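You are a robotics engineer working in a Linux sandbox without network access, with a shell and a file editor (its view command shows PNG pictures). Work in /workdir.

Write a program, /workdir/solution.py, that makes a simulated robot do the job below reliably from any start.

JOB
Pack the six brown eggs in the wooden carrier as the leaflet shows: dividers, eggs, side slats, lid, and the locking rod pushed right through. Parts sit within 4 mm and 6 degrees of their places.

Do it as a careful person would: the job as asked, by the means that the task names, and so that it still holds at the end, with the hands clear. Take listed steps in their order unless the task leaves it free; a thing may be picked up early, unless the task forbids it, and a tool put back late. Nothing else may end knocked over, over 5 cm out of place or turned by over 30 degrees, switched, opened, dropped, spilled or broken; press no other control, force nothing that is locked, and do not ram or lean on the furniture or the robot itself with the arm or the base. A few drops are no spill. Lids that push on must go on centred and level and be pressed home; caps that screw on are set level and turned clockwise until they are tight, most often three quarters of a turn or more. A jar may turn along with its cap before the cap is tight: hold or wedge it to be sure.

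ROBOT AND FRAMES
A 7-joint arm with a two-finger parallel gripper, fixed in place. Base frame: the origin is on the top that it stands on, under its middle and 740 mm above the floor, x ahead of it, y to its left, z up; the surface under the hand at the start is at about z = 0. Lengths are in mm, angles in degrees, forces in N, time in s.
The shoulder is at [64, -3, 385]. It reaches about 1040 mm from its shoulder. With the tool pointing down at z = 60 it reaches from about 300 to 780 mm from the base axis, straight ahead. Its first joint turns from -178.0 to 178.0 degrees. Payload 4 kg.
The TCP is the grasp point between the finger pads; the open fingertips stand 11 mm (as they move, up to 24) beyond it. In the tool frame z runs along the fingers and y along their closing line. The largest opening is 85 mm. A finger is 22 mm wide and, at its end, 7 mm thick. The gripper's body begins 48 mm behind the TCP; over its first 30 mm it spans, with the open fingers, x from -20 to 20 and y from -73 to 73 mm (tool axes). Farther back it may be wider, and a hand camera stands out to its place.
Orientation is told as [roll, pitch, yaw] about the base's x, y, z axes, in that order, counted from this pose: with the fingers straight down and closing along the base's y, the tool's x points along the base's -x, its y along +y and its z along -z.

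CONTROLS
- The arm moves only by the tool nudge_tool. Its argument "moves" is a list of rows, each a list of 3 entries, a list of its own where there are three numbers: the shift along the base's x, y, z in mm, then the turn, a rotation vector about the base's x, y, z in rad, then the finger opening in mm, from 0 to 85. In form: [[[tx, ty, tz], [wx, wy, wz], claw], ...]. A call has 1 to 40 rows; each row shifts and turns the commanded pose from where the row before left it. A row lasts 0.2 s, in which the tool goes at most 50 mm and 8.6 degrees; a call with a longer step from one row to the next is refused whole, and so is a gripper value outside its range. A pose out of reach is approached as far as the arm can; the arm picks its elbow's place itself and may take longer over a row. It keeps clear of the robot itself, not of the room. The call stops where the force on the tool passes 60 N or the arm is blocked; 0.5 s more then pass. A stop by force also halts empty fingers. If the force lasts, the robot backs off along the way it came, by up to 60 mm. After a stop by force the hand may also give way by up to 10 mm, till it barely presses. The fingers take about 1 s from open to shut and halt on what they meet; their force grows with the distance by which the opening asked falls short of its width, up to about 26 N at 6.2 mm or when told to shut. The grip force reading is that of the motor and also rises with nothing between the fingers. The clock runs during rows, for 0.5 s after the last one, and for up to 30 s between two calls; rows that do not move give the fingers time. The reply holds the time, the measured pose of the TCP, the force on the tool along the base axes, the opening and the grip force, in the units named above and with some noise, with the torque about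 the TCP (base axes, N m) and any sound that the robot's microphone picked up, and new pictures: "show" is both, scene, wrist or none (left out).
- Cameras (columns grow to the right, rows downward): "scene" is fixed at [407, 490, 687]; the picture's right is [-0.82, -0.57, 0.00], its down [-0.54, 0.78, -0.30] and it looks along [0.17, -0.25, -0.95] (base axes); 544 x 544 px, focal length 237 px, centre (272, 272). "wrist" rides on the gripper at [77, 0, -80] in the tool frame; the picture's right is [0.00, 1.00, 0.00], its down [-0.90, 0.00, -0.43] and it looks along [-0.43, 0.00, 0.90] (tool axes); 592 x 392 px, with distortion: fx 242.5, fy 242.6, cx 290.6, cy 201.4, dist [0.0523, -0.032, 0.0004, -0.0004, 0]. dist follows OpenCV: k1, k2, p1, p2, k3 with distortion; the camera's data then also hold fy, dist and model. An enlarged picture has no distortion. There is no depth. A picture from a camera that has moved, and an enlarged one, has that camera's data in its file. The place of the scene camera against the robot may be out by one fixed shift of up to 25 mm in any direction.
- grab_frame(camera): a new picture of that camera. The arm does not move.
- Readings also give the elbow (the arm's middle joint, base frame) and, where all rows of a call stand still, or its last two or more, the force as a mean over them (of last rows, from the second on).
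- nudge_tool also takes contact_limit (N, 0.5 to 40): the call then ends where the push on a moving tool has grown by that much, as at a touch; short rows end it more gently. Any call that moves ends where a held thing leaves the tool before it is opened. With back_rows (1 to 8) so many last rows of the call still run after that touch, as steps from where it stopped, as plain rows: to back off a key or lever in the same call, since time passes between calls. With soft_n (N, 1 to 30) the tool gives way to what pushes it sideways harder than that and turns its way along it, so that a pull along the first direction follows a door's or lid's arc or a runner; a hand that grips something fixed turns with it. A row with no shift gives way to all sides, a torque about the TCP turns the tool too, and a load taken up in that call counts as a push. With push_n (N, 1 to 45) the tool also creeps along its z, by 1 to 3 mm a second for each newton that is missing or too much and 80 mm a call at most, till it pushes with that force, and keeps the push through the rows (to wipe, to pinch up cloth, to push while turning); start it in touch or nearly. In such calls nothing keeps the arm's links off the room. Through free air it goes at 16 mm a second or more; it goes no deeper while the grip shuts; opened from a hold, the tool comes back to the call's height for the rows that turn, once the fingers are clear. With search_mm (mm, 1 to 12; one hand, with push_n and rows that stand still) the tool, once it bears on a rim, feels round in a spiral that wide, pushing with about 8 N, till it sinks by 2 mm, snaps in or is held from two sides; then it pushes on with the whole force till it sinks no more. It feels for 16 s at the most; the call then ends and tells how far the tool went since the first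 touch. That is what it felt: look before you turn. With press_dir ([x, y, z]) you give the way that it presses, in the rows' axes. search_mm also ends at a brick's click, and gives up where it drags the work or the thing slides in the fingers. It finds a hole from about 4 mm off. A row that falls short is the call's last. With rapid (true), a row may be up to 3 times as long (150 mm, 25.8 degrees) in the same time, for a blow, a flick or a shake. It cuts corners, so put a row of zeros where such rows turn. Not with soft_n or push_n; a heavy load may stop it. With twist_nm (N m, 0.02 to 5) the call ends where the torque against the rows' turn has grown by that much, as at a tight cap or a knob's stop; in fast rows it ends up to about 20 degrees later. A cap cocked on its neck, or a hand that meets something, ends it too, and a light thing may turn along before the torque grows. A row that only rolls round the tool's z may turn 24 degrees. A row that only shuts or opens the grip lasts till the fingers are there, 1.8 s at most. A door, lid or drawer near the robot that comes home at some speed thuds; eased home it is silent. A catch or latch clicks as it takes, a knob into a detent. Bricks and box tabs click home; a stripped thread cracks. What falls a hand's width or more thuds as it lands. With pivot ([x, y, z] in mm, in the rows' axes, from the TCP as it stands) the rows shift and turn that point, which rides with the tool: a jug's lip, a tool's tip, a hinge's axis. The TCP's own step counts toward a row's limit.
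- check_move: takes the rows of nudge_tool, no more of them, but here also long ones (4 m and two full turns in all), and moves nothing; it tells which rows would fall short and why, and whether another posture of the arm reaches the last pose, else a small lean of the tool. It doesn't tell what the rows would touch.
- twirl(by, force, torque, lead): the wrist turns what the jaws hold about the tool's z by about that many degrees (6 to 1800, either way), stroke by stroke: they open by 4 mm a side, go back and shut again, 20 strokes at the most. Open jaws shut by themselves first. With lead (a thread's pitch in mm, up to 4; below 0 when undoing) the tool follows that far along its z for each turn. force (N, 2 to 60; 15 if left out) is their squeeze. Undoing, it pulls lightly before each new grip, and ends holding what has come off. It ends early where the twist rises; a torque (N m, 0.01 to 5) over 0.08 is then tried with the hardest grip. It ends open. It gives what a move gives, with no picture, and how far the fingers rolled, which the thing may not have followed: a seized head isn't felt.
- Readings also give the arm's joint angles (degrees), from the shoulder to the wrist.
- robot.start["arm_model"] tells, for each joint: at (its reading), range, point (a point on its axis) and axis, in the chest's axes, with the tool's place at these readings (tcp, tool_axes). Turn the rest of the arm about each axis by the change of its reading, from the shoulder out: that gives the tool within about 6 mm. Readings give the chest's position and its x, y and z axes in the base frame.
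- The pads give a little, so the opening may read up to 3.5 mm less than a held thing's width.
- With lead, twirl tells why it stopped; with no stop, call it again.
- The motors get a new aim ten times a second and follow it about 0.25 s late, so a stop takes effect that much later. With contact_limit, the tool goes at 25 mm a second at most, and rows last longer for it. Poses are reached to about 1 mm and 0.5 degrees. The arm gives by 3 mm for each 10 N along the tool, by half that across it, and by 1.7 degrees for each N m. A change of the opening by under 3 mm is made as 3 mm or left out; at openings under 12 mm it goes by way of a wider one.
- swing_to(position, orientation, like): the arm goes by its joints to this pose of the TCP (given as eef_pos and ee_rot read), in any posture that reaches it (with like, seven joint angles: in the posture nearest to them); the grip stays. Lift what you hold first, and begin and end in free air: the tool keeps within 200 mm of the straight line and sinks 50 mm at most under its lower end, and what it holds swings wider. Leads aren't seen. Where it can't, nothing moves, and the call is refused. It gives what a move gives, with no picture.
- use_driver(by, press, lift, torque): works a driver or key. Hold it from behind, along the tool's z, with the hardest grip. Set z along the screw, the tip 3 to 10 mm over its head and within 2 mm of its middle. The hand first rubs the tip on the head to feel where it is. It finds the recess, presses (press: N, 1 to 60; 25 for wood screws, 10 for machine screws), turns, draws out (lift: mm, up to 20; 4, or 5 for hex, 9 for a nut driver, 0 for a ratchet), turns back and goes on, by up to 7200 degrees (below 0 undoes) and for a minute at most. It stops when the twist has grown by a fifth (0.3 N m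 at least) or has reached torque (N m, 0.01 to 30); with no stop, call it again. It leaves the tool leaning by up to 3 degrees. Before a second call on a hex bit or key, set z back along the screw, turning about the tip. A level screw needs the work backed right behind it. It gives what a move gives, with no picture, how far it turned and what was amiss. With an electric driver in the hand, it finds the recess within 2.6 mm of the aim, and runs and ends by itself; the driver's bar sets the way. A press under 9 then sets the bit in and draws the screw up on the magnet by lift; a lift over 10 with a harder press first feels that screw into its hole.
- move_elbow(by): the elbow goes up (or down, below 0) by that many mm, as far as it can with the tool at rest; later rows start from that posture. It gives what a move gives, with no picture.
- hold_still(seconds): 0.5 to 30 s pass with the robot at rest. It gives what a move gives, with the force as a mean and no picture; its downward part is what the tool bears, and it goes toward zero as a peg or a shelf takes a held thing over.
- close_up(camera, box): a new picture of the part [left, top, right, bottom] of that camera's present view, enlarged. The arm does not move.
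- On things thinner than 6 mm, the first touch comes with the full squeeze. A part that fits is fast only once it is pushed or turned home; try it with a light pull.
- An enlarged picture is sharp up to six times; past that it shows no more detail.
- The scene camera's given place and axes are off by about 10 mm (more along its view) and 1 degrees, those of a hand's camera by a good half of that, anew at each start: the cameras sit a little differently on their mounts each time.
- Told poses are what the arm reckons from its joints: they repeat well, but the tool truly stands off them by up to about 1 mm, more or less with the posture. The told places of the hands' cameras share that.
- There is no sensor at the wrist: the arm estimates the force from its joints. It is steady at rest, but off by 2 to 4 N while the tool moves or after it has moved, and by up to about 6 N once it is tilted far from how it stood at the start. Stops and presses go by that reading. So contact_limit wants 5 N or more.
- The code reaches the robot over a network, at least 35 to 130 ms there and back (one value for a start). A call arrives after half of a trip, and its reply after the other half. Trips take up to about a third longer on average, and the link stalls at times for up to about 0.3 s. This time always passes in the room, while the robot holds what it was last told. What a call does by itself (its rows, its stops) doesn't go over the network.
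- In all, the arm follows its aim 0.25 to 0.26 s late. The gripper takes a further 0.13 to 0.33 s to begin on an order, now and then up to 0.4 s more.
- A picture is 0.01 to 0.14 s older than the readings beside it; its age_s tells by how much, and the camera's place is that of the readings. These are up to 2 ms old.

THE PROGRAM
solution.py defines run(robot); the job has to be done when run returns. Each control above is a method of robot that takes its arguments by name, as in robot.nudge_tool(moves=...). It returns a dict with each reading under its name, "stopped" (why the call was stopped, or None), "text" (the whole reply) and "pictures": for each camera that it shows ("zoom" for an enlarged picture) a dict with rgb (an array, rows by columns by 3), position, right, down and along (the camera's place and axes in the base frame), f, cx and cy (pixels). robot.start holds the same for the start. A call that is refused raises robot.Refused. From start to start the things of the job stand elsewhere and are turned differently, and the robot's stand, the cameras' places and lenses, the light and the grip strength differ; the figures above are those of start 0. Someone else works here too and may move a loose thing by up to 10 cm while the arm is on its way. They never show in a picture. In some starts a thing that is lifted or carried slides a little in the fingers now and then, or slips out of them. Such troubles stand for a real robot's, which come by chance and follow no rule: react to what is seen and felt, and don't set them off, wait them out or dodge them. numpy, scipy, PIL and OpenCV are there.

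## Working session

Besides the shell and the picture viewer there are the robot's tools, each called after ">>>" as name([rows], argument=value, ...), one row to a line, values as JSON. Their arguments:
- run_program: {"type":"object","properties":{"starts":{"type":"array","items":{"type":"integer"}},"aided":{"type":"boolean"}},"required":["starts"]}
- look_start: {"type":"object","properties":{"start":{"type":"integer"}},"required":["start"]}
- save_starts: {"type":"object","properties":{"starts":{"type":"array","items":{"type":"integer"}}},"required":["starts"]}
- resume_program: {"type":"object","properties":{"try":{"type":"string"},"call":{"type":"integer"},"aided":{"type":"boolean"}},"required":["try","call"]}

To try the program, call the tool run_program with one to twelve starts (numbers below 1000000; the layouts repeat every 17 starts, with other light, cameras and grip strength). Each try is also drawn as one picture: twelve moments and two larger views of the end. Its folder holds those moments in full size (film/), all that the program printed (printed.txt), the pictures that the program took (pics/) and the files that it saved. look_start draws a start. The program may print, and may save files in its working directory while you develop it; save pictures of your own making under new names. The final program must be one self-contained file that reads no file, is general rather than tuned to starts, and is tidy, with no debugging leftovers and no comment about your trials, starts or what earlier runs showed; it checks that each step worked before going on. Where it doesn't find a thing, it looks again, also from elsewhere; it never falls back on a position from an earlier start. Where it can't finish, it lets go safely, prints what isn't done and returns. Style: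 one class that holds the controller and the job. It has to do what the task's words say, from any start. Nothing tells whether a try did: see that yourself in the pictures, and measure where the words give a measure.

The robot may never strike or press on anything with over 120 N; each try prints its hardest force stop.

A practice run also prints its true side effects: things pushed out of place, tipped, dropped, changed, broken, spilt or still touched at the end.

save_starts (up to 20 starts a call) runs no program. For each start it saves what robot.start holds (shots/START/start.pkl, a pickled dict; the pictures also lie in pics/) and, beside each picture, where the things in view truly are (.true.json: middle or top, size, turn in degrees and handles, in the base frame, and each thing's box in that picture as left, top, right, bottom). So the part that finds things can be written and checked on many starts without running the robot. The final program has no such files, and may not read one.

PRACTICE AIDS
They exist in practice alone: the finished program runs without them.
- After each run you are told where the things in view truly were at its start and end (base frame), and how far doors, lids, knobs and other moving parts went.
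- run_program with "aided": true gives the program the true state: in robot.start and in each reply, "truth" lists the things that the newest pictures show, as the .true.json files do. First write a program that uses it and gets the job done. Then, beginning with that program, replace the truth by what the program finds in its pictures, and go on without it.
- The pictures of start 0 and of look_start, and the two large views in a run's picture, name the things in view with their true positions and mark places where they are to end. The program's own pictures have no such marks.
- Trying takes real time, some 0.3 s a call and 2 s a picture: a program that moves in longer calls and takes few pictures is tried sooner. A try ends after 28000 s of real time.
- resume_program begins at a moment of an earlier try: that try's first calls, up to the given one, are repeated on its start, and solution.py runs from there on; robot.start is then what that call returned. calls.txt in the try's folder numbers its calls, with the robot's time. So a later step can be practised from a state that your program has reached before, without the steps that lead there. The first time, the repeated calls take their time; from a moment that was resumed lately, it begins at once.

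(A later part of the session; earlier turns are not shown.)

>>> run_program(starts=[200,201,202,203,204,205,206,207,208,209,210,211])

```text
start 200: the program ran to its end; ended at 1277 s after 735 calls; force stops 0; side effects: none; picture: runs/063_start200/film.png
truly, at the start (base frame, mm): egg carrier middle [487.0, 74.0, 64.0], turned 68.0 degrees; long divider middle [300.0, -199.0, 24.0], turned 43.0 degrees; short divider middle [354.0, -258.0, 24.0], turned 43.0 degrees; side slat middle [273.0, -169.0, 26.0], turned 43.0 degrees; short divider middle [327.0, -228.0, 24.0], turned 43.0 degrees; side slat middle [246.0, -140.0, 26.0], turned 43.0 degrees; brown egg middle [665.0, 166.0, 37.0], turned 55.0 degrees; brown egg middle [708.0, 227.0, 37.0], turned 55.0 degrees; brown egg middle [752.0, 288.0, 37.0], turned 55.0 degrees; brown egg middle [726.0, 122.0, 37.0], turned 55.0 degrees; brown egg middle [770.0, 184.0, 37.0], turned 55.0 degrees; brown egg middle [813.0, 245.0, 37.0], turned 55.0 degrees; carrier lid middle [604.0, 343.0, 15.0], turned 42.0 degrees; locking rod middle [225.0, 14.0, 28.0], turned -48.0 degrees; carrier leaflet middle [281.0, 326.0, 133.0], turned 48.0 degrees; egg board middle [739.0, 205.0, 7.0], turned 55.0 degrees
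truly, at the end (base frame, mm): egg carrier middle [488.0, 76.0, 64.0], turned 68.0 degrees; carrier lid middle [488.0, 76.0, 87.0], turned 68.0 degrees; locking rod middle [487.0, 72.0, 109.0], turned 158.0 degrees; carrier leaflet middle [281.0, 326.0, 133.0], turned 48.0 degrees; rod rest middle [225.0, 13.0, 15.0], turned 42.0 degrees; egg board middle [739.0, 205.0, 7.0], turned 55.0 degrees; slotted board middle [300.0, -199.0, 9.0], turned 43.0 degrees
The carrier is packed and locked.

start 201: the program ran to its end; ended at 1305 s after 763 calls; force stops 0; side effects: none; picture: runs/063_start201/film.png
truly, at the start (base frame, mm): egg carrier middle [480.0, 89.0, 64.0], turned 71.0 degrees; long divider middle [300.0, -210.0, 24.0], turned 55.0 degrees; short divider middle [366.0, -256.0, 24.0], turned 55.0 degrees; side slat middle [267.0, -188.0, 26.0], turned 55.0 degrees; short divider middle [333.0, -233.0, 24.0], turned 55.0 degrees; side slat middle [234.0, -165.0, 26.0], turned 55.0 degrees; brown egg middle [666.0, 166.0, 37.0], turned 55.0 degrees; brown egg middle [709.0, 227.0, 37.0], turned 55.0 degrees; brown egg middle [753.0, 288.0, 37.0], turned 55.0 degrees; brown egg middle [727.0, 122.0, 37.0], turned 55.0 degrees; brown egg middle [771.0, 184.0, 37.0], turned 55.0 degrees; brown egg middle [814.0, 245.0, 37.0], turned 55.0 degrees; carrier lid middle [587.0, 320.0, 15.0], turned 47.0 degrees; locking rod middle [198.0, -43.0, 28.0], turned -56.0 degrees; egg board middle [740.0, 205.0, 7.0], turned 55.0 degrees; slotted board middle [300.0, -210.0, 9.0], turned 55.0 degrees
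truly, at the end (base frame, mm): egg carrier middle [481.0, 90.0, 64.0], turned 71.0 degrees; carrier lid middle [481.0, 91.0, 87.0], turned 71.0 degrees; locking rod middle [479.0, 86.0, 109.0], turned 161.0 degrees; carrier leaflet middle [258.0, 281.0, 133.0], turned 50.0 degrees; rod rest middle [197.0, -43.0, 15.0], turned 34.0 degrees; egg board middle [740.0, 205.0, 7.0], turned 55.0 degrees; slotted board middle [300.0, -210.0, 9.0], turned 55.0 degrees
The carrier is packed and locked.

start 202: the program ran to its end; ended at 1406 s after 840 calls; force stops 0; side effects: none; picture: runs/063_start202/film.png
truly, at the start (base frame, mm): egg carrier middle [488.0, 83.0, 64.0], turned 50.0 degrees; long divider middle [325.0, -191.0, 24.0], turned 39.0 degrees; short divider middle [376.0, -253.0, 24.0], turned 39.0 degrees; side slat middle [300.0, -160.0, 26.0], turned 39.0 degrees; short divider middle [351.0, -222.0, 24.0], turned 39.0 degrees; side slat middle [274.0, -129.0, 26.0], turned 39.0 degrees; brown egg middle [658.0, 166.0, 37.0], turned 37.0 degrees; brown egg middle [718.0, 211.0, 37.0], turned 37.0 degrees; brown egg middle [778.0, 256.0, 37.0], turned 37.0 degrees; brown egg middle [703.0, 106.0, 37.0], turned 37.0 degrees; brown egg middle [763.0, 151.0, 37.0], turned 37.0 degrees; brown egg middle [823.0, 196.0, 37.0], turned 37.0 degrees; carrier lid middle [621.0, 329.0, 15.0], turned 38.0 degrees; locking rod middle [195.0, -125.0, 28.0], turned -45.0 degrees; carrier leaflet middle [258.0, 292.0, 133.0], turned 43.0 degrees; egg board middle [740.0, 181.0, 7.0], turned 37.0 degrees
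truly, at the end (base frame, mm): egg carrier middle [488.0, 84.0, 64.0], turned 50.0 degrees; side slat middle [534.0, 45.0, 56.0], turned 50.0 degrees; carrier lid middle [488.0, 83.0, 87.0], turned 50.0 degrees; locking rod middle [486.0, 80.0, 109.0], turned 140.0 degrees; carrier leaflet middle [258.0, 292.0, 133.0], turned 43.0 degrees; egg board middle [740.0, 181.0, 7.0], turned 37.0 degrees; slotted board middle [325.0, -191.0, 9.0], turned 39.0 degrees; rod rest middle [194.0, -125.0, 15.0], turned 45.0 degrees
The carrier is packed and locked.

start 203: the program ran to its end; ended at 1468 s after 766 calls; force stops 0; side effects: none; picture: runs/063_start203/film.png
truly, at the start (base frame, mm): egg carrier middle [452.0, 74.0, 64.0], turned 34.0 degrees; long divider middle [325.0, -144.0, 24.0], turned 54.0 degrees; short divider middle [390.0, -190.0, 24.0], turned 54.0 degrees; side slat middle [293.0, -120.0, 26.0], turned 54.0 degrees; short divider middle [358.0, -167.0, 24.0], turned 54.0 degrees; side slat middle [261.0, -97.0, 26.0], turned 54.0 degrees; brown egg middle [644.0, 154.0, 37.0], turned 52.0 degrees; brown egg middle [690.0, 213.0, 37.0], turned 52.0 degrees; brown egg middle [736.0, 272.0, 37.0], turned 52.0 degrees; brown egg middle [703.0, 108.0, 37.0], turned 52.0 degrees; brown egg middle [749.0, 167.0, 37.0], turned 52.0 degrees; brown egg middle [795.0, 226.0, 37.0], turned 52.0 degrees; carrier lid middle [574.0, 333.0, 15.0], turned 46.0 degrees; locking rod middle [202.0, -56.0, 28.0], turned -42.0 degrees; slotted board middle [325.0, -144.0, 9.0], turned 54.0 degrees
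truly, at the end (base frame, mm): egg carrier middle [452.0, 74.0, 64.0], turned 34.0 degrees; side slat middle [419.0, 125.0, 56.0], turned 34.0 degrees; carrier lid middle [452.0, 75.0, 87.0], turned 34.0 degrees; locking rod middle [448.0, 72.0, 109.0], turned 125.0 degrees; carrier leaflet middle [259.0, 304.0, 133.0], turned 49.0 degrees; slotted board middle [325.0, -144.0, 9.0], turned 54.0 degrees; rod rest middle [201.0, -56.0, 15.0], turned 48.0 degrees; egg board middle [719.0, 190.0, 7.0], turned 52.0 degrees
The carrier is packed and locked.

start 204: the program ran to its end; ended at 1491 s after 822 calls; force stops 0; side effects: none; picture: runs/063_start204/film.png
truly, at the start (base frame, mm): egg carrier middle [544.0, 83.0, 64.0], turned 24.0 degrees; long divider middle [366.0, -116.0, 24.0], turned 66.0 degrees; short divider middle [439.0, -148.0, 24.0], turned 66.0 degrees; side slat middle [329.0, -99.0, 26.0], turned 66.0 degrees; short divider middle [403.0, -132.0, 24.0], turned 66.0 degrees; side slat middle [293.0, -83.0, 26.0], turned 66.0 degrees; brown egg middle [672.0, 210.0, 37.0], turned 47.0 degrees; brown egg middle [723.0, 265.0, 37.0], turned 47.0 degrees; brown egg middle [774.0, 320.0, 37.0], turned 47.0 degrees; brown egg middle [726.0, 159.0, 37.0], turned 47.0 degrees; brown egg middle [778.0, 214.0, 37.0], turned 47.0 degrees; brown egg middle [829.0, 269.0, 37.0], turned 47.0 degrees; carrier lid middle [623.0, 415.0, 15.0], turned 21.0 degrees; locking rod middle [292.0, 64.0, 28.0], turned -44.0 degrees; carrier leaflet middle [278.0, 243.0, 133.0], turned 45.0 degrees; rod rest middle [291.0, 64.0, 15.0], turned 46.0 degrees
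truly, at the end (base frame, mm): egg carrier middle [544.0, 83.0, 64.0], turned 24.0 degrees; side slat middle [519.0, 138.0, 56.0], turned -156.0 degrees; carrier lid middle [544.0, 82.0, 87.0], turned 24.0 degrees; locking rod middle [541.0, 81.0, 109.0], turned 114.0 degrees; carrier leaflet middle [278.0, 243.0, 133.0], turned 45.0 degrees; rod rest middle [291.0, 64.0, 15.0], turned 46.0 degrees; egg board middle [750.0, 239.0, 7.0], turned 47.0 degrees; slotted board middle [366.0, -116.0, 9.0], turned 66.0 degrees
Trouble with the short divider: the arm did not get to [ 429. -170.   84.] (stopped in row 6: the held thing left the tool; the commanded pose is now the measured one).
The carrier is packed and locked.

start 205: the program ran to its end; ended at 1651 s after 993 calls; force stops 0; side effects: none; picture: runs/063_start205/film.png
truly, at the start (base frame, mm): egg carrier middle [451.0, 47.0, 64.0], turned 51.0 degrees; long divider middle [326.0, -171.0, 24.0], turned 49.0 degrees; short divider middle [387.0, -223.0, 24.0], turned 49.0 degrees; side slat middle [296.0, -145.0, 26.0], turned 49.0 degrees; short divider middle [356.0, -197.0, 24.0], turned 49.0 degrees; side slat middle [265.0, -119.0, 26.0], turned 49.0 degrees; brown egg middle [648.0, 182.0, 37.0], turned 31.0 degrees; brown egg middle [712.0, 222.0, 37.0], turned 31.0 degrees; brown egg middle [776.0, 261.0, 37.0], turned 31.0 degrees; brown egg middle [687.0, 119.0, 37.0], turned 31.0 degrees; brown egg middle [751.0, 158.0, 37.0], turned 31.0 degrees; brown egg middle [815.0, 197.0, 37.0], turned 31.0 degrees; carrier lid middle [628.0, 348.0, 15.0], turned 45.0 degrees; locking rod middle [252.0, 22.0, 28.0], turned -48.0 degrees; slotted board middle [326.0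, -171.0, 9.0], turned 49.0 degrees; rod rest middle [251.0, 21.0, 15.0], turned 42.0 degrees
truly, at the end (base frame, mm): egg carrier middle [451.0, 46.0, 64.0], turned 51.0 degrees; side slat middle [403.0, 83.0, 56.0], turned 51.0 degrees; carrier lid middle [451.0, 46.0, 87.0], turned 51.0 degrees; locking rod middle [449.0, 43.0, 109.0], turned 141.0 degrees; carrier leaflet middle [300.0, 288.0, 133.0], turned 46.0 degrees; rod rest middle [251.0, 21.0, 15.0], turned 42.0 degrees; slotted board middle [326.0, -171.0, 9.0], turned 49.0 degrees; egg board middle [731.0, 190.0, 7.0], turned 31.0 degrees
The carrier is packed and locked.

start 206: the program ran to its end; ended at 1432 s after 843 calls; force stops 0; side effects: none; picture: runs/063_start206/film.png
truly, at the start (base frame, mm): egg carrier middle [503.0, 100.0, 64.0], turned 40.0 degrees; long divider middle [360.0, -98.0, 24.0], turned 71.0 degrees; short divider middle [435.0, -125.0, 24.0], turned 71.0 degrees; side slat middle [322.0, -85.0, 26.0], turned 71.0 degrees; short divider middle [398.0, -112.0, 24.0], turned 71.0 degrees; side slat middle [284.0, -72.0, 26.0], turned 71.0 degrees; brown egg middle [679.0, 211.0, 37.0], turned 42.0 degrees; brown egg middle [735.0, 261.0, 37.0], turned 42.0 degrees; brown egg middle [791.0, 311.0, 37.0], turned 42.0 degrees; brown egg middle [729.0, 155.0, 37.0], turned 42.0 degrees; brown egg middle [785.0, 205.0, 37.0], turned 42.0 degrees; brown egg middle [841.0, 255.0, 37.0], turned 42.0 degrees; carrier lid middle [603.0, 317.0, 15.0], turned 44.0 degrees; locking rod middle [208.0, 0.0, 28.0], turned -42.0 degrees; slotted board middle [360.0, -98.0, 9.0], turned 71.0 degrees; rod rest middle [207.0, 0.0, 15.0], turned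 48.0 degrees
truly, at the end (base frame, mm): egg carrier middle [503.0, 100.0, 64.0], turned 40.0 degrees; side slat middle [465.0, 147.0, 56.0], turned 40.0 degrees; carrier lid middle [503.0, 100.0, 87.0], turned 40.0 degrees; locking rod middle [500.0, 97.0, 109.0], turned 130.0 degrees; carrier leaflet middle [307.0, 294.0, 133.0], turned 45.0 degrees; slotted board middle [360.0, -98.0, 9.0], turned 71.0 degrees; rod rest middle [207.0, 0.0, 15.0], turned 48.0 degrees; egg board middle [760.0, 233.0, 7.0], turned 42.0 degrees
The carrier is packed and locked.

start 207: the program ran to its end; ended at 1242 s after 711 calls; force stops 0; side effects: none; picture: runs/063_start207/film.png
truly, at the start (base frame, mm): egg carrier middle [507.0, 86.0, 64.0], turned 52.0 degrees; long divider middle [378.0, -115.0, 24.0], turned 32.0 degrees; short divider middle [421.0, -183.0, 24.0], turned 32.0 degrees; side slat middle [357.0, -81.0, 26.0], turned 32.0 degrees; short divider middle [400.0, -149.0, 24.0], turned 32.0 degrees; side slat middle [335.0, -48.0, 26.0], turned 32.0 degrees; brown egg middle [685.0, 176.0, 37.0], turned 48.0 degrees; brown egg middle [735.0, 232.0, 37.0], turned 48.0 degrees; brown egg middle [786.0, 287.0, 37.0], turned 48.0 degrees; brown egg middle [740.0, 126.0, 37.0], turned 48.0 degrees; brown egg middle [791.0, 181.0, 37.0], turned 48.0 degrees; brown egg middle [841.0, 236.0, 37.0], turned 48.0 degrees; carrier lid middle [656.0, 356.0, 15.0], turned 44.0 degrees; locking rod middle [232.0, 16.0, 28.0], turned -56.0 degrees; carrier leaflet middle [316.0, 354.0, 133.0], turned 45.0 degrees; egg board middle [762.0, 206.0, 7.0], turned 48.0 degrees
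truly, at the end (base frame, mm): egg carrier middle [507.0, 85.0, 64.0], turned 52.0 degrees; side slat middle [460.0, 122.0, 56.0], turned 52.0 degrees; carrier lid middle [507.0, 86.0, 87.0], turned 52.0 degrees; locking rod middle [505.0, 82.0, 109.0], turned 142.0 degrees; carrier leaflet middle [316.0, 354.0, 133.0], turned 45.0 degrees; slotted board middle [379.0, -115.0, 9.0], turned 32.0 degrees; rod rest middle [231.0, 16.0, 15.0], turned 34.0 degrees; egg board middle [762.0, 206.0, 7.0], turned 48.0 degrees
The carrier is packed and locked.

start 208: the program ran to its end; ended at 1986 s after 1147 calls; force stops 0; side effects: none; picture: runs/063_start208/film.png
truly, at the start (base frame, mm): egg carrier middle [483.0, 117.0, 64.0], turned 29.0 degrees; long divider middle [341.0, -148.0, 24.0], turned 71.0 degrees; short divider middle [417.0, -174.0, 24.0], turned 71.0 degrees; side slat middle [303.0, -136.0, 26.0], turned 71.0 degrees; short divider middle [379.0, -161.0, 24.0], turned 71.0 degrees; side slat middle [265.0, -123.0, 26.0], turned 71.0 degrees; brown egg middle [680.0, 198.0, 37.0], turned 46.0 degrees; brown egg middle [732.0, 251.0, 37.0], turned 46.0 degrees; brown egg middle [784.0, 305.0, 37.0], turned 46.0 degrees; brown egg middle [733.0, 145.0, 37.0], turned 46.0 degrees; brown egg middle [786.0, 199.0, 37.0], turned 46.0 degrees; brown egg middle [838.0, 252.0, 37.0], turned 46.0 degrees; carrier lid middle [634.0, 424.0, 15.0], turned 24.0 degrees; locking rod middle [200.0, -55.0, 28.0], turned -48.0 degrees; carrier leaflet middle [279.0, 254.0, 133.0], turned 51.0 degrees; egg board middle [758.0, 225.0, 7.0], turned 46.0 degrees
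truly, at the end (base frame, mm): egg carrier middle [483.0, 116.0, 64.0], turned 29.0 degrees; side slat middle [454.0, 169.0, 56.0], turned 29.0 degrees; carrier lid middle [483.0, 115.0, 87.0], turned 28.0 degrees; locking rod middle [479.0, 115.0, 109.0], turned 119.0 degrees; carrier leaflet middle [279.0, 254.0, 133.0], turned 51.0 degrees; egg board middle [758.0, 225.0, 7.0], turned 46.0 degrees; slotted board middle [341.0, -148.0, 9.0], turned 71.0 degrees; rod rest middle [199.0, -55.0, 15.0], turned 42.0 degrees
Trouble with the egg: the arm did not get to [532.  23. 135.] (stopped in row 27: the held thing left the tool; the commanded pose is now the measured one).
Trouble with the side slat: the arm did not get to [ 305. -128.  195.] (stopped in row 7: the held thing left the tool; the commanded pose is now the measured one).
Trouble with the side slat: it is no longer where it was.
The carrier is packed and locked.

start 209: the program ran to its end; ended at 1439 s after 817 calls; force stops 0; side effects: none; picture: runs/063_start209/film.png
truly, at the start (base frame, mm): egg carrier middle [447.0, 58.0, 64.0], turned 17.0 degrees; long divider middle [297.0, -185.0, 24.0], turned 47.0 degrees; short divider middle [355.0, -240.0, 24.0], turned 47.0 degrees; side slat middle [267.0, -158.0, 26.0], turned 47.0 degrees; short divider middle [326.0, -213.0, 24.0], turned 47.0 degrees; side slat middle [238.0, -131.0, 26.0], turned 47.0 degrees; brown egg middle [637.0, 171.0, 37.0], turned 35.0 degrees; brown egg middle [698.0, 214.0, 37.0], turned 35.0 degrees; brown egg middle [759.0, 257.0, 37.0], turned 35.0 degrees; brown egg middle [680.0, 110.0, 37.0], turned 35.0 degrees; brown egg middle [741.0, 153.0, 37.0], turned 35.0 degrees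; brown egg middle [803.0, 196.0, 37.0], turned 35.0 degrees; carrier lid middle [613.0, 348.0, 15.0], turned 42.0 degrees; locking rod middle [186.0, -48.0, 28.0], turned -45.0 degrees; carrier leaflet middle [275.0, 283.0, 133.0], turned 46.0 degrees
truly, at the end (base frame, mm): egg carrier middle [447.0, 58.0, 64.0], turned 17.0 degrees; side slat middle [464.0, 0.0, 56.0], turned 16.0 degrees; carrier lid middle [447.0, 58.0, 87.0], turned 17.0 degrees; locking rod middle [443.0, 57.0, 109.0], turned -74.0 degrees; carrier leaflet middle [275.0, 283.0, 133.0], turned 46.0 degrees; rod rest middle [185.0, -48.0, 15.0], turned 45.0 degrees; egg board middle [719.0, 183.0, 7.0], turned 35.0 degrees; slotted board middle [296.0, -185.0, 9.0], turned 47.0 degrees
The carrier is packed and locked.

start 210: the program ran to its end; ended at 1670 s after 928 calls; force stops 0; side effects: none; picture: runs/063_start210/film.png
truly, at the start (base frame, mm): egg carrier middle [486.0, 70.0, 64.0], turned 47.0 degrees; long divider middle [350.0, -117.0, 24.0], turned 25.0 degrees; short divider middle [384.0, -190.0, 24.0], turned 25.0 degrees; side slat middle [333.0, -81.0, 26.0], turned 25.0 degrees; short divider middle [367.0, -153.0, 24.0], turned 25.0 degrees; side slat middle [316.0, -45.0, 26.0], turned 25.0 degrees; brown egg middle [673.0, 204.0, 37.0], turned 47.0 degrees; brown egg middle [724.0, 259.0, 37.0], turned 47.0 degrees; brown egg middle [776.0, 313.0, 37.0], turned 47.0 degrees; brown egg middle [728.0, 153.0, 37.0], turned 47.0 degrees; brown egg middle [779.0, 207.0, 37.0], turned 47.0 degrees; brown egg middle [830.0, 262.0, 37.0], turned 47.0 degrees; carrier lid middle [563.0, 315.0, 15.0], turned 50.0 degrees; locking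 rod middle [237.0, 13.0, 28.0], turned -30.0 degrees; carrier leaflet middle [291.0, 348.0, 133.0], turned 44.0 degrees; egg board middle [751.0, 233.0, 7.0], turned 47.0 degrees
truly, at the end (base frame, mm): egg carrier middle [485.0, 71.0, 64.0], turned 46.0 degrees; carrier lid middle [485.0, 71.0, 87.0], turned 46.0 degrees; locking rod middle [482.0, 68.0, 109.0], turned 136.0 degrees; carrier leaflet middle [291.0, 348.0, 133.0], turned 44.0 degrees; rod rest middle [236.0, 12.0, 15.0], turned 60.0 degrees; slotted board middle [350.0, -118.0, 9.0], turned 25.0 degrees; egg board middle [751.0, 233.0, 7.0], turned 47.0 degrees
Trouble with the egg: the arm did not get to [500. 128. 135.] (stopped in row 3: the held thing left the tool; the commanded pose is now the measured one).
The carrier is packed and locked.

start 211: the program ran to its end; ended at 1295 s after 747 calls; force stops 0; side effects: none; picture: runs/063_start211/film.png
truly, at the start (base frame, mm): egg carrier middle [493.0, 37.0, 64.0], turned 73.0 degrees; long divider middle [341.0, -186.0, 24.0], turned 50.0 degrees; short divider middle [402.0, -237.0, 24.0], turned 50.0 degrees; side slat middle [310.0, -160.0, 26.0], turned 50.0 degrees; short divider middle [372.0, -211.0, 24.0], turned 50.0 degrees; side slat middle [279.0, -134.0, 26.0], turned 50.0 degrees; brown egg middle [655.0, 153.0, 37.0], turned 50.0 degrees; brown egg middle [703.0, 210.0, 37.0], turned 50.0 degrees; brown egg middle [751.0, 268.0, 37.0], turned 50.0 degrees; brown egg middle [713.0, 105.0, 37.0], turned 50.0 degrees; brown egg middle [761.0, 163.0, 37.0], turned 50.0 degrees; brown egg middle [808.0, 221.0, 37.0], turned 50.0 degrees; carrier lid middle [622.0, 341.0, 15.0], turned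 43.0 degrees; locking rod middle [165.0, -91.0, 28.0], turned -44.0 degrees; carrier leaflet middle [297.0, 287.0, 133.0], turned 45.0 degrees; egg board middle [731.0, 186.0, 7.0], turned 50.0 degrees
truly, at the end (base frame, mm): egg carrier middle [493.0, 37.0, 64.0], turned 73.0 degrees; carrier lid middle [493.0, 36.0, 87.0], turned 73.0 degrees; locking rod middle [493.0, 33.0, 109.0], turned 163.0 degrees; carrier leaflet middle [297.0, 287.0, 133.0], turned 45.0 degrees; slotted board middle [341.0, -186.0, 9.0], turned 50.0 degrees; egg board middle [731.0, 186.0, 7.0], turned 50.0 degrees; rod rest middle [164.0, -92.0, 15.0], turned 46.0 degrees
Trouble with the lid: it is no longer where it was.
The carrier is packed and locked.
```

View /workdir/runs/063_start208/film.png

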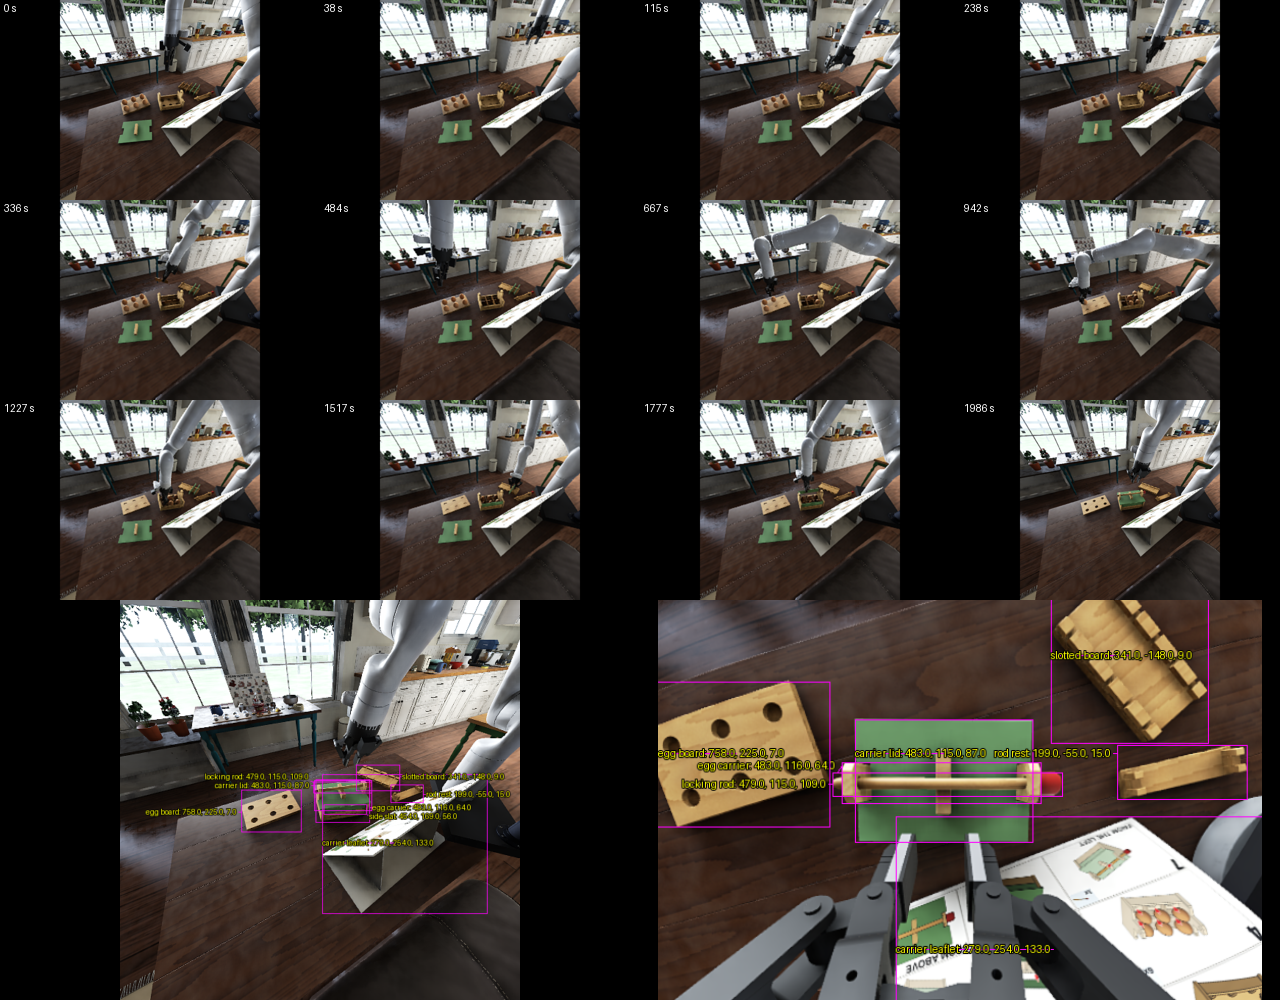

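View /workdir/runs/063_start209/film.png

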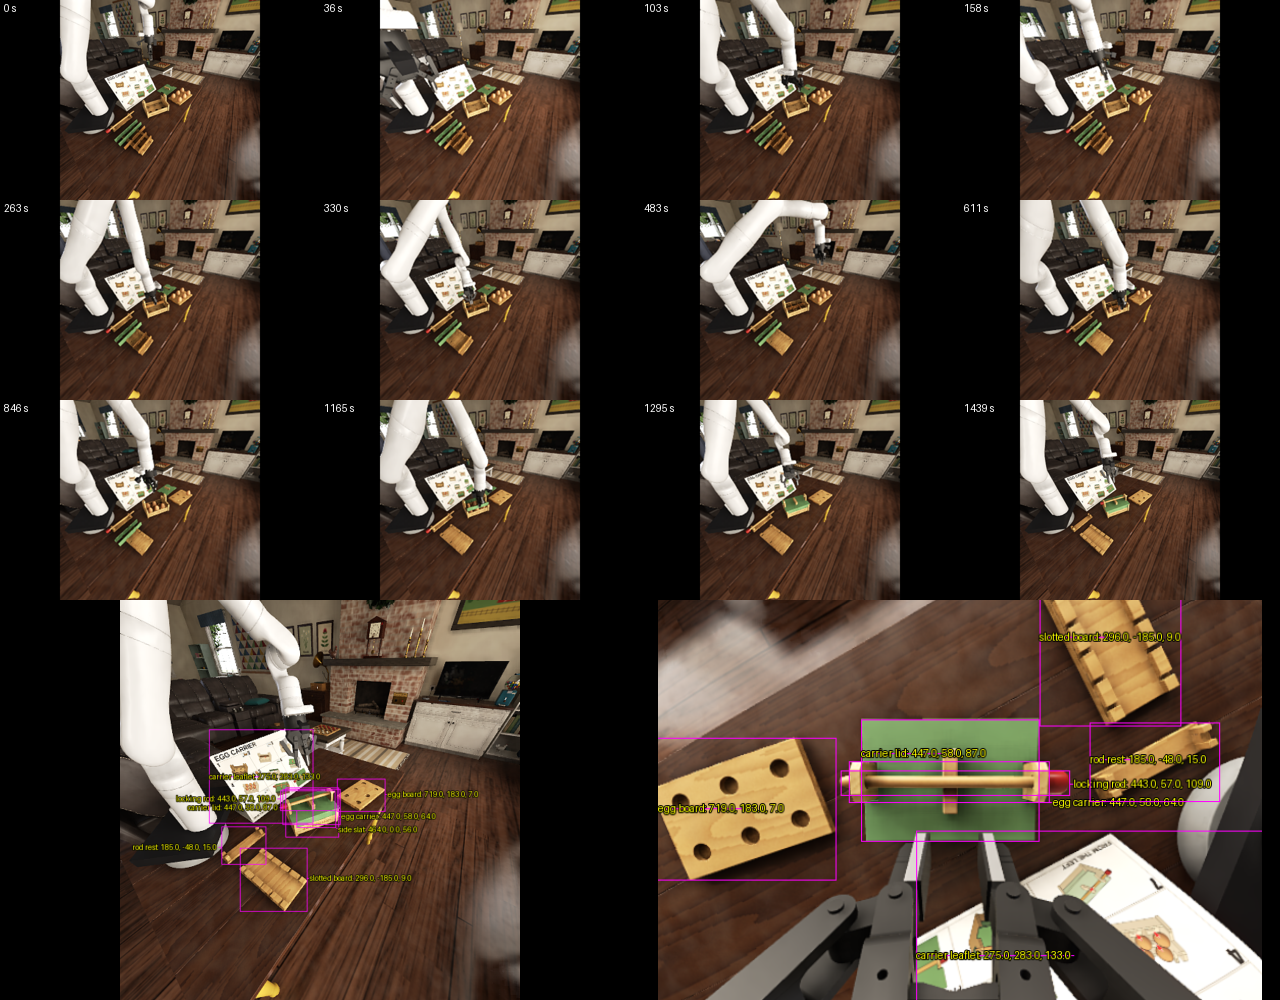

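```bash
cd /workdir && cp solution.py tmp/solution_v7_clean.py && cp -r src tmp/src_v8
ls runs/063_start208 runs/063_start208/film; ls runs/063_start208/pics | wc -l; cat mont.py; tail -5 runs/063_start208/calls.txt
```

```text
runs/063_start208:
calls.txt
film
film.png
pics
printed.txt
solution.py

runs/063_start208/film:
00_0s.png
01_38s.png
02_115s.png
03_238s.png
04_336s.png
05_484s.png
06_667s.png
07_942s.png
08_1227s.png
09_1517s.png
10_1777s.png
11_1986s.png
738
import sys,cv2,json,numpy as np,glob
d=sys.argv[1]; cols=int(sys.argv[2]); w=int(sys.argv[3]); ims=[]
for n in sys.argv[4:]:
    f=glob.glob(f"runs/{d}/pics/{int(n):03d}_*.png")[0]; im=cv2.imread(f); j=json.load(open(f[:-3]+"json"))
    h=int(w*.68); s=min(w/im.shape[1],h/im.shape[0]); im=cv2.resize(im,None,fx=s,fy=s,interpolation=cv2.INTER_AREA); o=np.zeros((h,w,3),np.uint8); o[:im.shape[0],:im.shape[1]]=im[:h,:w]
    cv2.putText(o,f"{n} {[int(v) for v in j['position']]}",(3,14),0,.45,(0,255,255),1); ims.append(o)
while len(ims)%cols: ims.append(ims[0]*0)
cv2.imwrite("tmp/m.jpg",np.vstack([np.hstack(ims[i:i+cols]) for i in range(0,len(ims),cols)]))
1143 1983.6 s swing_to
1144 1983.7 s close_up
1145 1983.7 s close_up
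1146 1983.8 s close_up
1147 1985.5 s nudge_tool
```

```bash
cd /workdir && sed -n 1,140p src/1_head.py; grep -n "def look_at" -A22 src/*.py | cut -d- -f3- ; grep -n "def shoot" -A25 src/3_vision.py
```

```text
"""Packs six eggs in the wooden carrier: dividers, eggs, side slats, lid and locking rod.

Poses are 4 x 4 matrices in the base frame, in mm. Each part is known by its shape, and is
located by fitting the edges of that shape to pictures of the hand camera.
"""
from contextlib import suppress
from itertools import chain, pairwise, product
from types import SimpleNamespace

import cv2
import numpy as np
from scipy.linalg import block_diag
from scipy.ndimage import maximum_filter, maximum_filter1d
from scipy.optimize import least_squares
from scipy.spatial.transform import Rotation

# Shapes as boxes (x0, x1, y0, y1, z0, z1), each mirrored in x and y; x runs along the part.
BOXES = {
    "carrier": [(-85, 85, -56.5, 56.5, 0, 12.1), (-85, 85, 56.5, 63.8, 0, 41),
                (85, 95, -70, 70, 0, 41), (85, 95, -56.95, 56.95, 41, 72.3),
                (90.8, 95, 56.95, 62.95, 41, 72.3), (85, 95, 62.95, 70, 41, 72.3),
                (85, 95, -20, 20, 72.3, 120), (85, 95, -11.7, 11.7, 120, 128),
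                (80, 85, 2.5, 6.5, 12.1, 39)],
    "long": [(-84.5, 84.5, -2, 2, 2, 14), (-82.5, 82.5, -2, 2, 0, 2),
             (31.5, 84.5, -2, 2, 14, 26), (33, 82.5, -2, 2, 26, 28),
             (-26.5, 26.5, -2, 2, 14, 26), (-25, 25, -2, 2, 26, 28)],
    "short": [(-55, 55, -2, 2, 14, 26), (-53, 53, -2, 2, 26, 28),
              (2.5, 55, -2, 2, 2, 14), (4, 53, -2, 2, 0, 2)],
    "slat": [(-90, 90, -2.5, 2.5, 0, 31)],
    "lid": [(-84.2, 84.2, -21.2, 21.2, 0, 6), (-100, 100, 21.2, 70, 0, 6),
            (-8, 8, -34.7, 34.7, 6, 30)],
    "rack": [(-50, 50, -100, 100, 0, 10), (32, 48, 3, 37, 10, 18),
             (32, 48, 43, 77, 10, 18), (32, 48, 83, 100, 10, 18)],
    "board": [(-110, 110, -70, 70, 0, 14)],
    "egg": [(-20.8, 20.8, -11, 11, -17, 13), (-11, 11, -20.8, 20.8, -17, 13),
            (-16, 16, -16, 16, -23, 20), (-9, 9, -9, 9, -28, 28)],
    "rod": [(-91, 115, -6, 6, -6, 6), (-115, -91, -12, 12, -12, 12)],
    "rod rest": [(-80, 80, -20, 20, 0, 6), (62, 76, -19, 19, 6, 22), (62, 76, 7, 19, 22, 29)],
    "stand": [(-122, 122, -180, 180, 78, 101)],
}
# Each plate's least tilt of the hand and the place of the grip along it.
PLATES = {"long": (12, 3), "short": (22, -15), "slat": (0, 8)}
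DIVIDERS, GREEN = ("long", "short"), ("slat", "lid")
NAMES = {"carrier": "carrier", "board": "egg board", "long": "long divider", "short": "short divider", "egg": "egg",
         "slat": "side slat", "lid": "lid", "rod": "locking rod"}
COUNTS = {"carrier": 1, "rack": 1, "board": 1, "long": 1, "short": 2, "egg": 6, "slat": 2, "lid": 1, "rod": 1}
LEAST_EVIDENCE = {"carrier": 0.5, "rack": 0.53, "board": 0.53, "long": 0.55, "short": 0.55, "egg": 0.55,
                  "slat": 0.55, "lid": 0.5, "rod": 0.6}
# How a thing may lie: the height of its middle, its pitch and roll. The first is how it is laid out.
FALLEN_PLATE = [(4, 0, 90), (22, 0, 90), (46, 0, 90), (75, 0, 90), (40, -24, 90), (40, 24, 90),
                (22, 0, 45), (22, 0, -45), (55, 0, 0)]
RESTS = {"carrier": [(64, 0, 0)], "rack": [(9, 0, 0)], "board": [(7, 0, 0)],
         "long": [(24, 0, 0)] + FALLEN_PLATE, "short": [(24, 0, 0)] + FALLEN_PLATE,
         "slat": [(25.5, 0, 0)] + FALLEN_PLATE, "egg": [(37, 0, 0), (21, 90, 0), (33, 90, 0), (58, 90, 0)],
         "lid": [(15, 0, 0), (50, 0, 0), (87, 0, 0), (130, 0, 0)], "rod": [(28, 0, 0), (9, 2, 0), (88, 0, 0)]}
# To a camera that is not calibrated yet, the carrier may seem to stand higher or lower.
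SEEMING_RESTS = [(height, 0, 0) for height in range(28, 101, 9)]
# What the parts are laid out on, and their places there.
HOLDERS = {"long": "rack", "short": "rack", "slat": "rack", "egg": "board"}
PLACES = {"rack": [(0, y, 10) for y in range(-80, 81, 40)],
          "board": [(x, y, 37) for x in (-75, 0, 75) for y in (-37.5, 37.5)]}
CELLS = [(x, y) for x in (-57.85, 0.0, 57.85) for y in (-28.85, 28.85)]
FLOOR_Z, CELL_WALL_Z, END_WALL_Z, POST_Z, BORE_Z = 12.1, 41.0, 72.3, 128.0, 110.55
KNOB = np.linspace((-111, 0, 0), (-95, 0, 0), 15)
CUP_RADIUS, BORE_RADIUS = 12.45, 6.7
NOTCH_X, GROOVE_Y = 29.0, 59.95
EGG_RADIUS, EGG_HALF, EGG_TAPER, EGG_SEAT_Z, MOST_LEAN = 20.8, 28.0, 0.11, 34.7, 6.0

HAND_DOWN = np.diag([1.0, -1.0, -1.0])
READING_ZERO = np.diag([-1.0, 1.0, -1.0])
# Heights of the TCP that clear the carrier, and the leaflet on its stand.
TRAVEL_Z, SEARCH_Z, SWING_Z = 195.0, 315.0, 370.0
OPEN, ROD_OPENING = 85.0, 25.0
MOST_MISHAPS = 18


class EggPacker:
    """The robot's controller and the packing job. A step that fails raises RuntimeError."""

    def __init__(self, robot):
        self.robot = robot
        self.blocks = self.mishaps = 0
        self.measure_arm(robot.start)
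        self.uncalibrate()
        self.read(robot.start)
        self.command = self.tool.copy()
        self.claw = OPEN
        self.views = robot.start["pictures"]
        self.mount = self.inv(self.tool) @ self.told_camera(self.views["wrist"])
        self.shapes = {kind: self.make_shape(kind) for kind in BOXES}
        self.hand_points = {}
        self.stand = self.thing("stand", self.pose((0, 55, 0)))
        self.things = [self.stand]
        self.held = None
        self.tiles = []
        self.egg_trim = np.zeros(2)
        self.egg_lean = 3.5

    # ---------------------------------------------------------------- geometry

    @staticmethod
    def pose(position=(0, 0, 0), yaw=0.0, pitch=0.0, roll=0.0):
        out = np.eye(4)
        out[:3, :3] = Rotation.from_euler("ZYX", [yaw, pitch, roll], degrees=True).as_matrix()
        out[:3, 3] = position
        return out

    @staticmethod
    def twist(six):
        """The pose of a shift (mm) and a rotation vector (degrees)."""
        out = np.eye(4)
        out[:3, :3] = Rotation.from_rotvec(six[3:], degrees=True).as_matrix()
        out[:3, 3] = six[:3]
        return out

    @staticmethod
    def turn_of(pose):
        return Rotation.from_matrix(pose[:3, :3]).as_rotvec(degrees=True)

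    @staticmethod
    def yaw_of(pose):
        return float(np.degrees(np.arctan2(pose[1, 0], pose[0, 0])))

    @staticmethod
    def lean_of(pose):
        return float(np.degrees(np.arccos(np.clip(pose[2, 2], -1, 1))))

    @staticmethod
    def inv(pose):
        return np.linalg.inv(pose)

    @staticmethod
    def apply(pose, points):
        return np.asarray(points, float) @ pose[:3, :3].T + pose[:3, 3]

    @staticmethod
    def wrap(angle, period=360.0):
        return (angle + period / 2) % period - period / 2

    def difference(self, start, end):
src/3_vision.py:256:    def look_at(self, thing, heading, distance, tilt=25.0, aside=0.0):
        point = self.middle_of(thing) + aside * self.pose(yaw=heading)[:3, 1]
        self.travel(self.viewpoint(point, heading, distance, tilt))
        return self.shoot(self.corners_of(thing))

20:    def shoot(self, points=None, camera="wrist"):
21-        """A picture, enlarged as far as it still shows these points."""
22-        view = self.views[camera]
23-        size = np.array(view["rgb"].shape[1::-1], float)
24-        middle, half = size / 2, size / 2
25-        told = self.tool @ self.mount if camera == "wrist" else self.told_camera(view)
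26-        if points is not None:
27-            local = self.apply(self.inv(told @ self.camera_fix[camera]), points)
28-            pixels = view["f"] * local[:, :2] / np.maximum(local[:, 2:], 10) + (view["cx"], view["cy"])
29-            low, high = np.clip(pixels.min(0) - 12, 0, size), np.clip(pixels.max(0) + 12, 0, size)
30-            half = size / 2 * np.clip(((high - low) / size).max(), 1 / 6, 1)
31-            middle = np.clip((low + high) / 2, half, size - half)
32-        box = [int(round(value)) for value in (*(middle - half), *(middle + half))]
33-        picture = self.robot.close_up(camera=camera, box=box)["pictures"]["zoom"]
34-        if self.held:
35-            self.held.pose = self.tool @ self.held.in_hand
36-        return SimpleNamespace(camera=camera, rgb=np.asarray(picture["rgb"]), f=picture["f"], smooth={},
37-                               centre=np.array([picture["cx"], picture["cy"]]) - 0.5,
38-                               told=told, tool=self.tool, joints=self.joints, opening=self.width)
39-
40-    def in_picture(self, shot, points):
41-        pixels, depth = self.project(shot, points)
42-        return (depth > 15) & (pixels > 3).all(1) & (pixels < np.array(shot.rgb.shape[1::-1]) - 4).all(1)
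43-
44-    def unhidden(self, shot, points, without=None):
45-        """Which points lie in the picture with neither the hand nor another known thing before them."""
```

```bash
cd /workdir && for d in runs/063_*; do echo $d $(tail -1 $d/calls.txt); done
```

```text
runs/063_start200 735 1276.8 s nudge_tool
runs/063_start201 763 1305.4 s nudge_tool
runs/063_start202 840 1406.5 s nudge_tool
runs/063_start203 766 1468.0 s nudge_tool
runs/063_start204 822 1490.6 s nudge_tool
runs/063_start205 993 1650.8 s nudge_tool
runs/063_start206 843 1432.3 s nudge_tool
runs/063_start207 711 1241.5 s nudge_tool
runs/063_start208 1147 1985.5 s nudge_tool
runs/063_start209 817 1438.7 s nudge_tool
runs/063_start210 925 1669.6 s nudge_tool
runs/063_start211 747 1295.3 s nudge_tool
```

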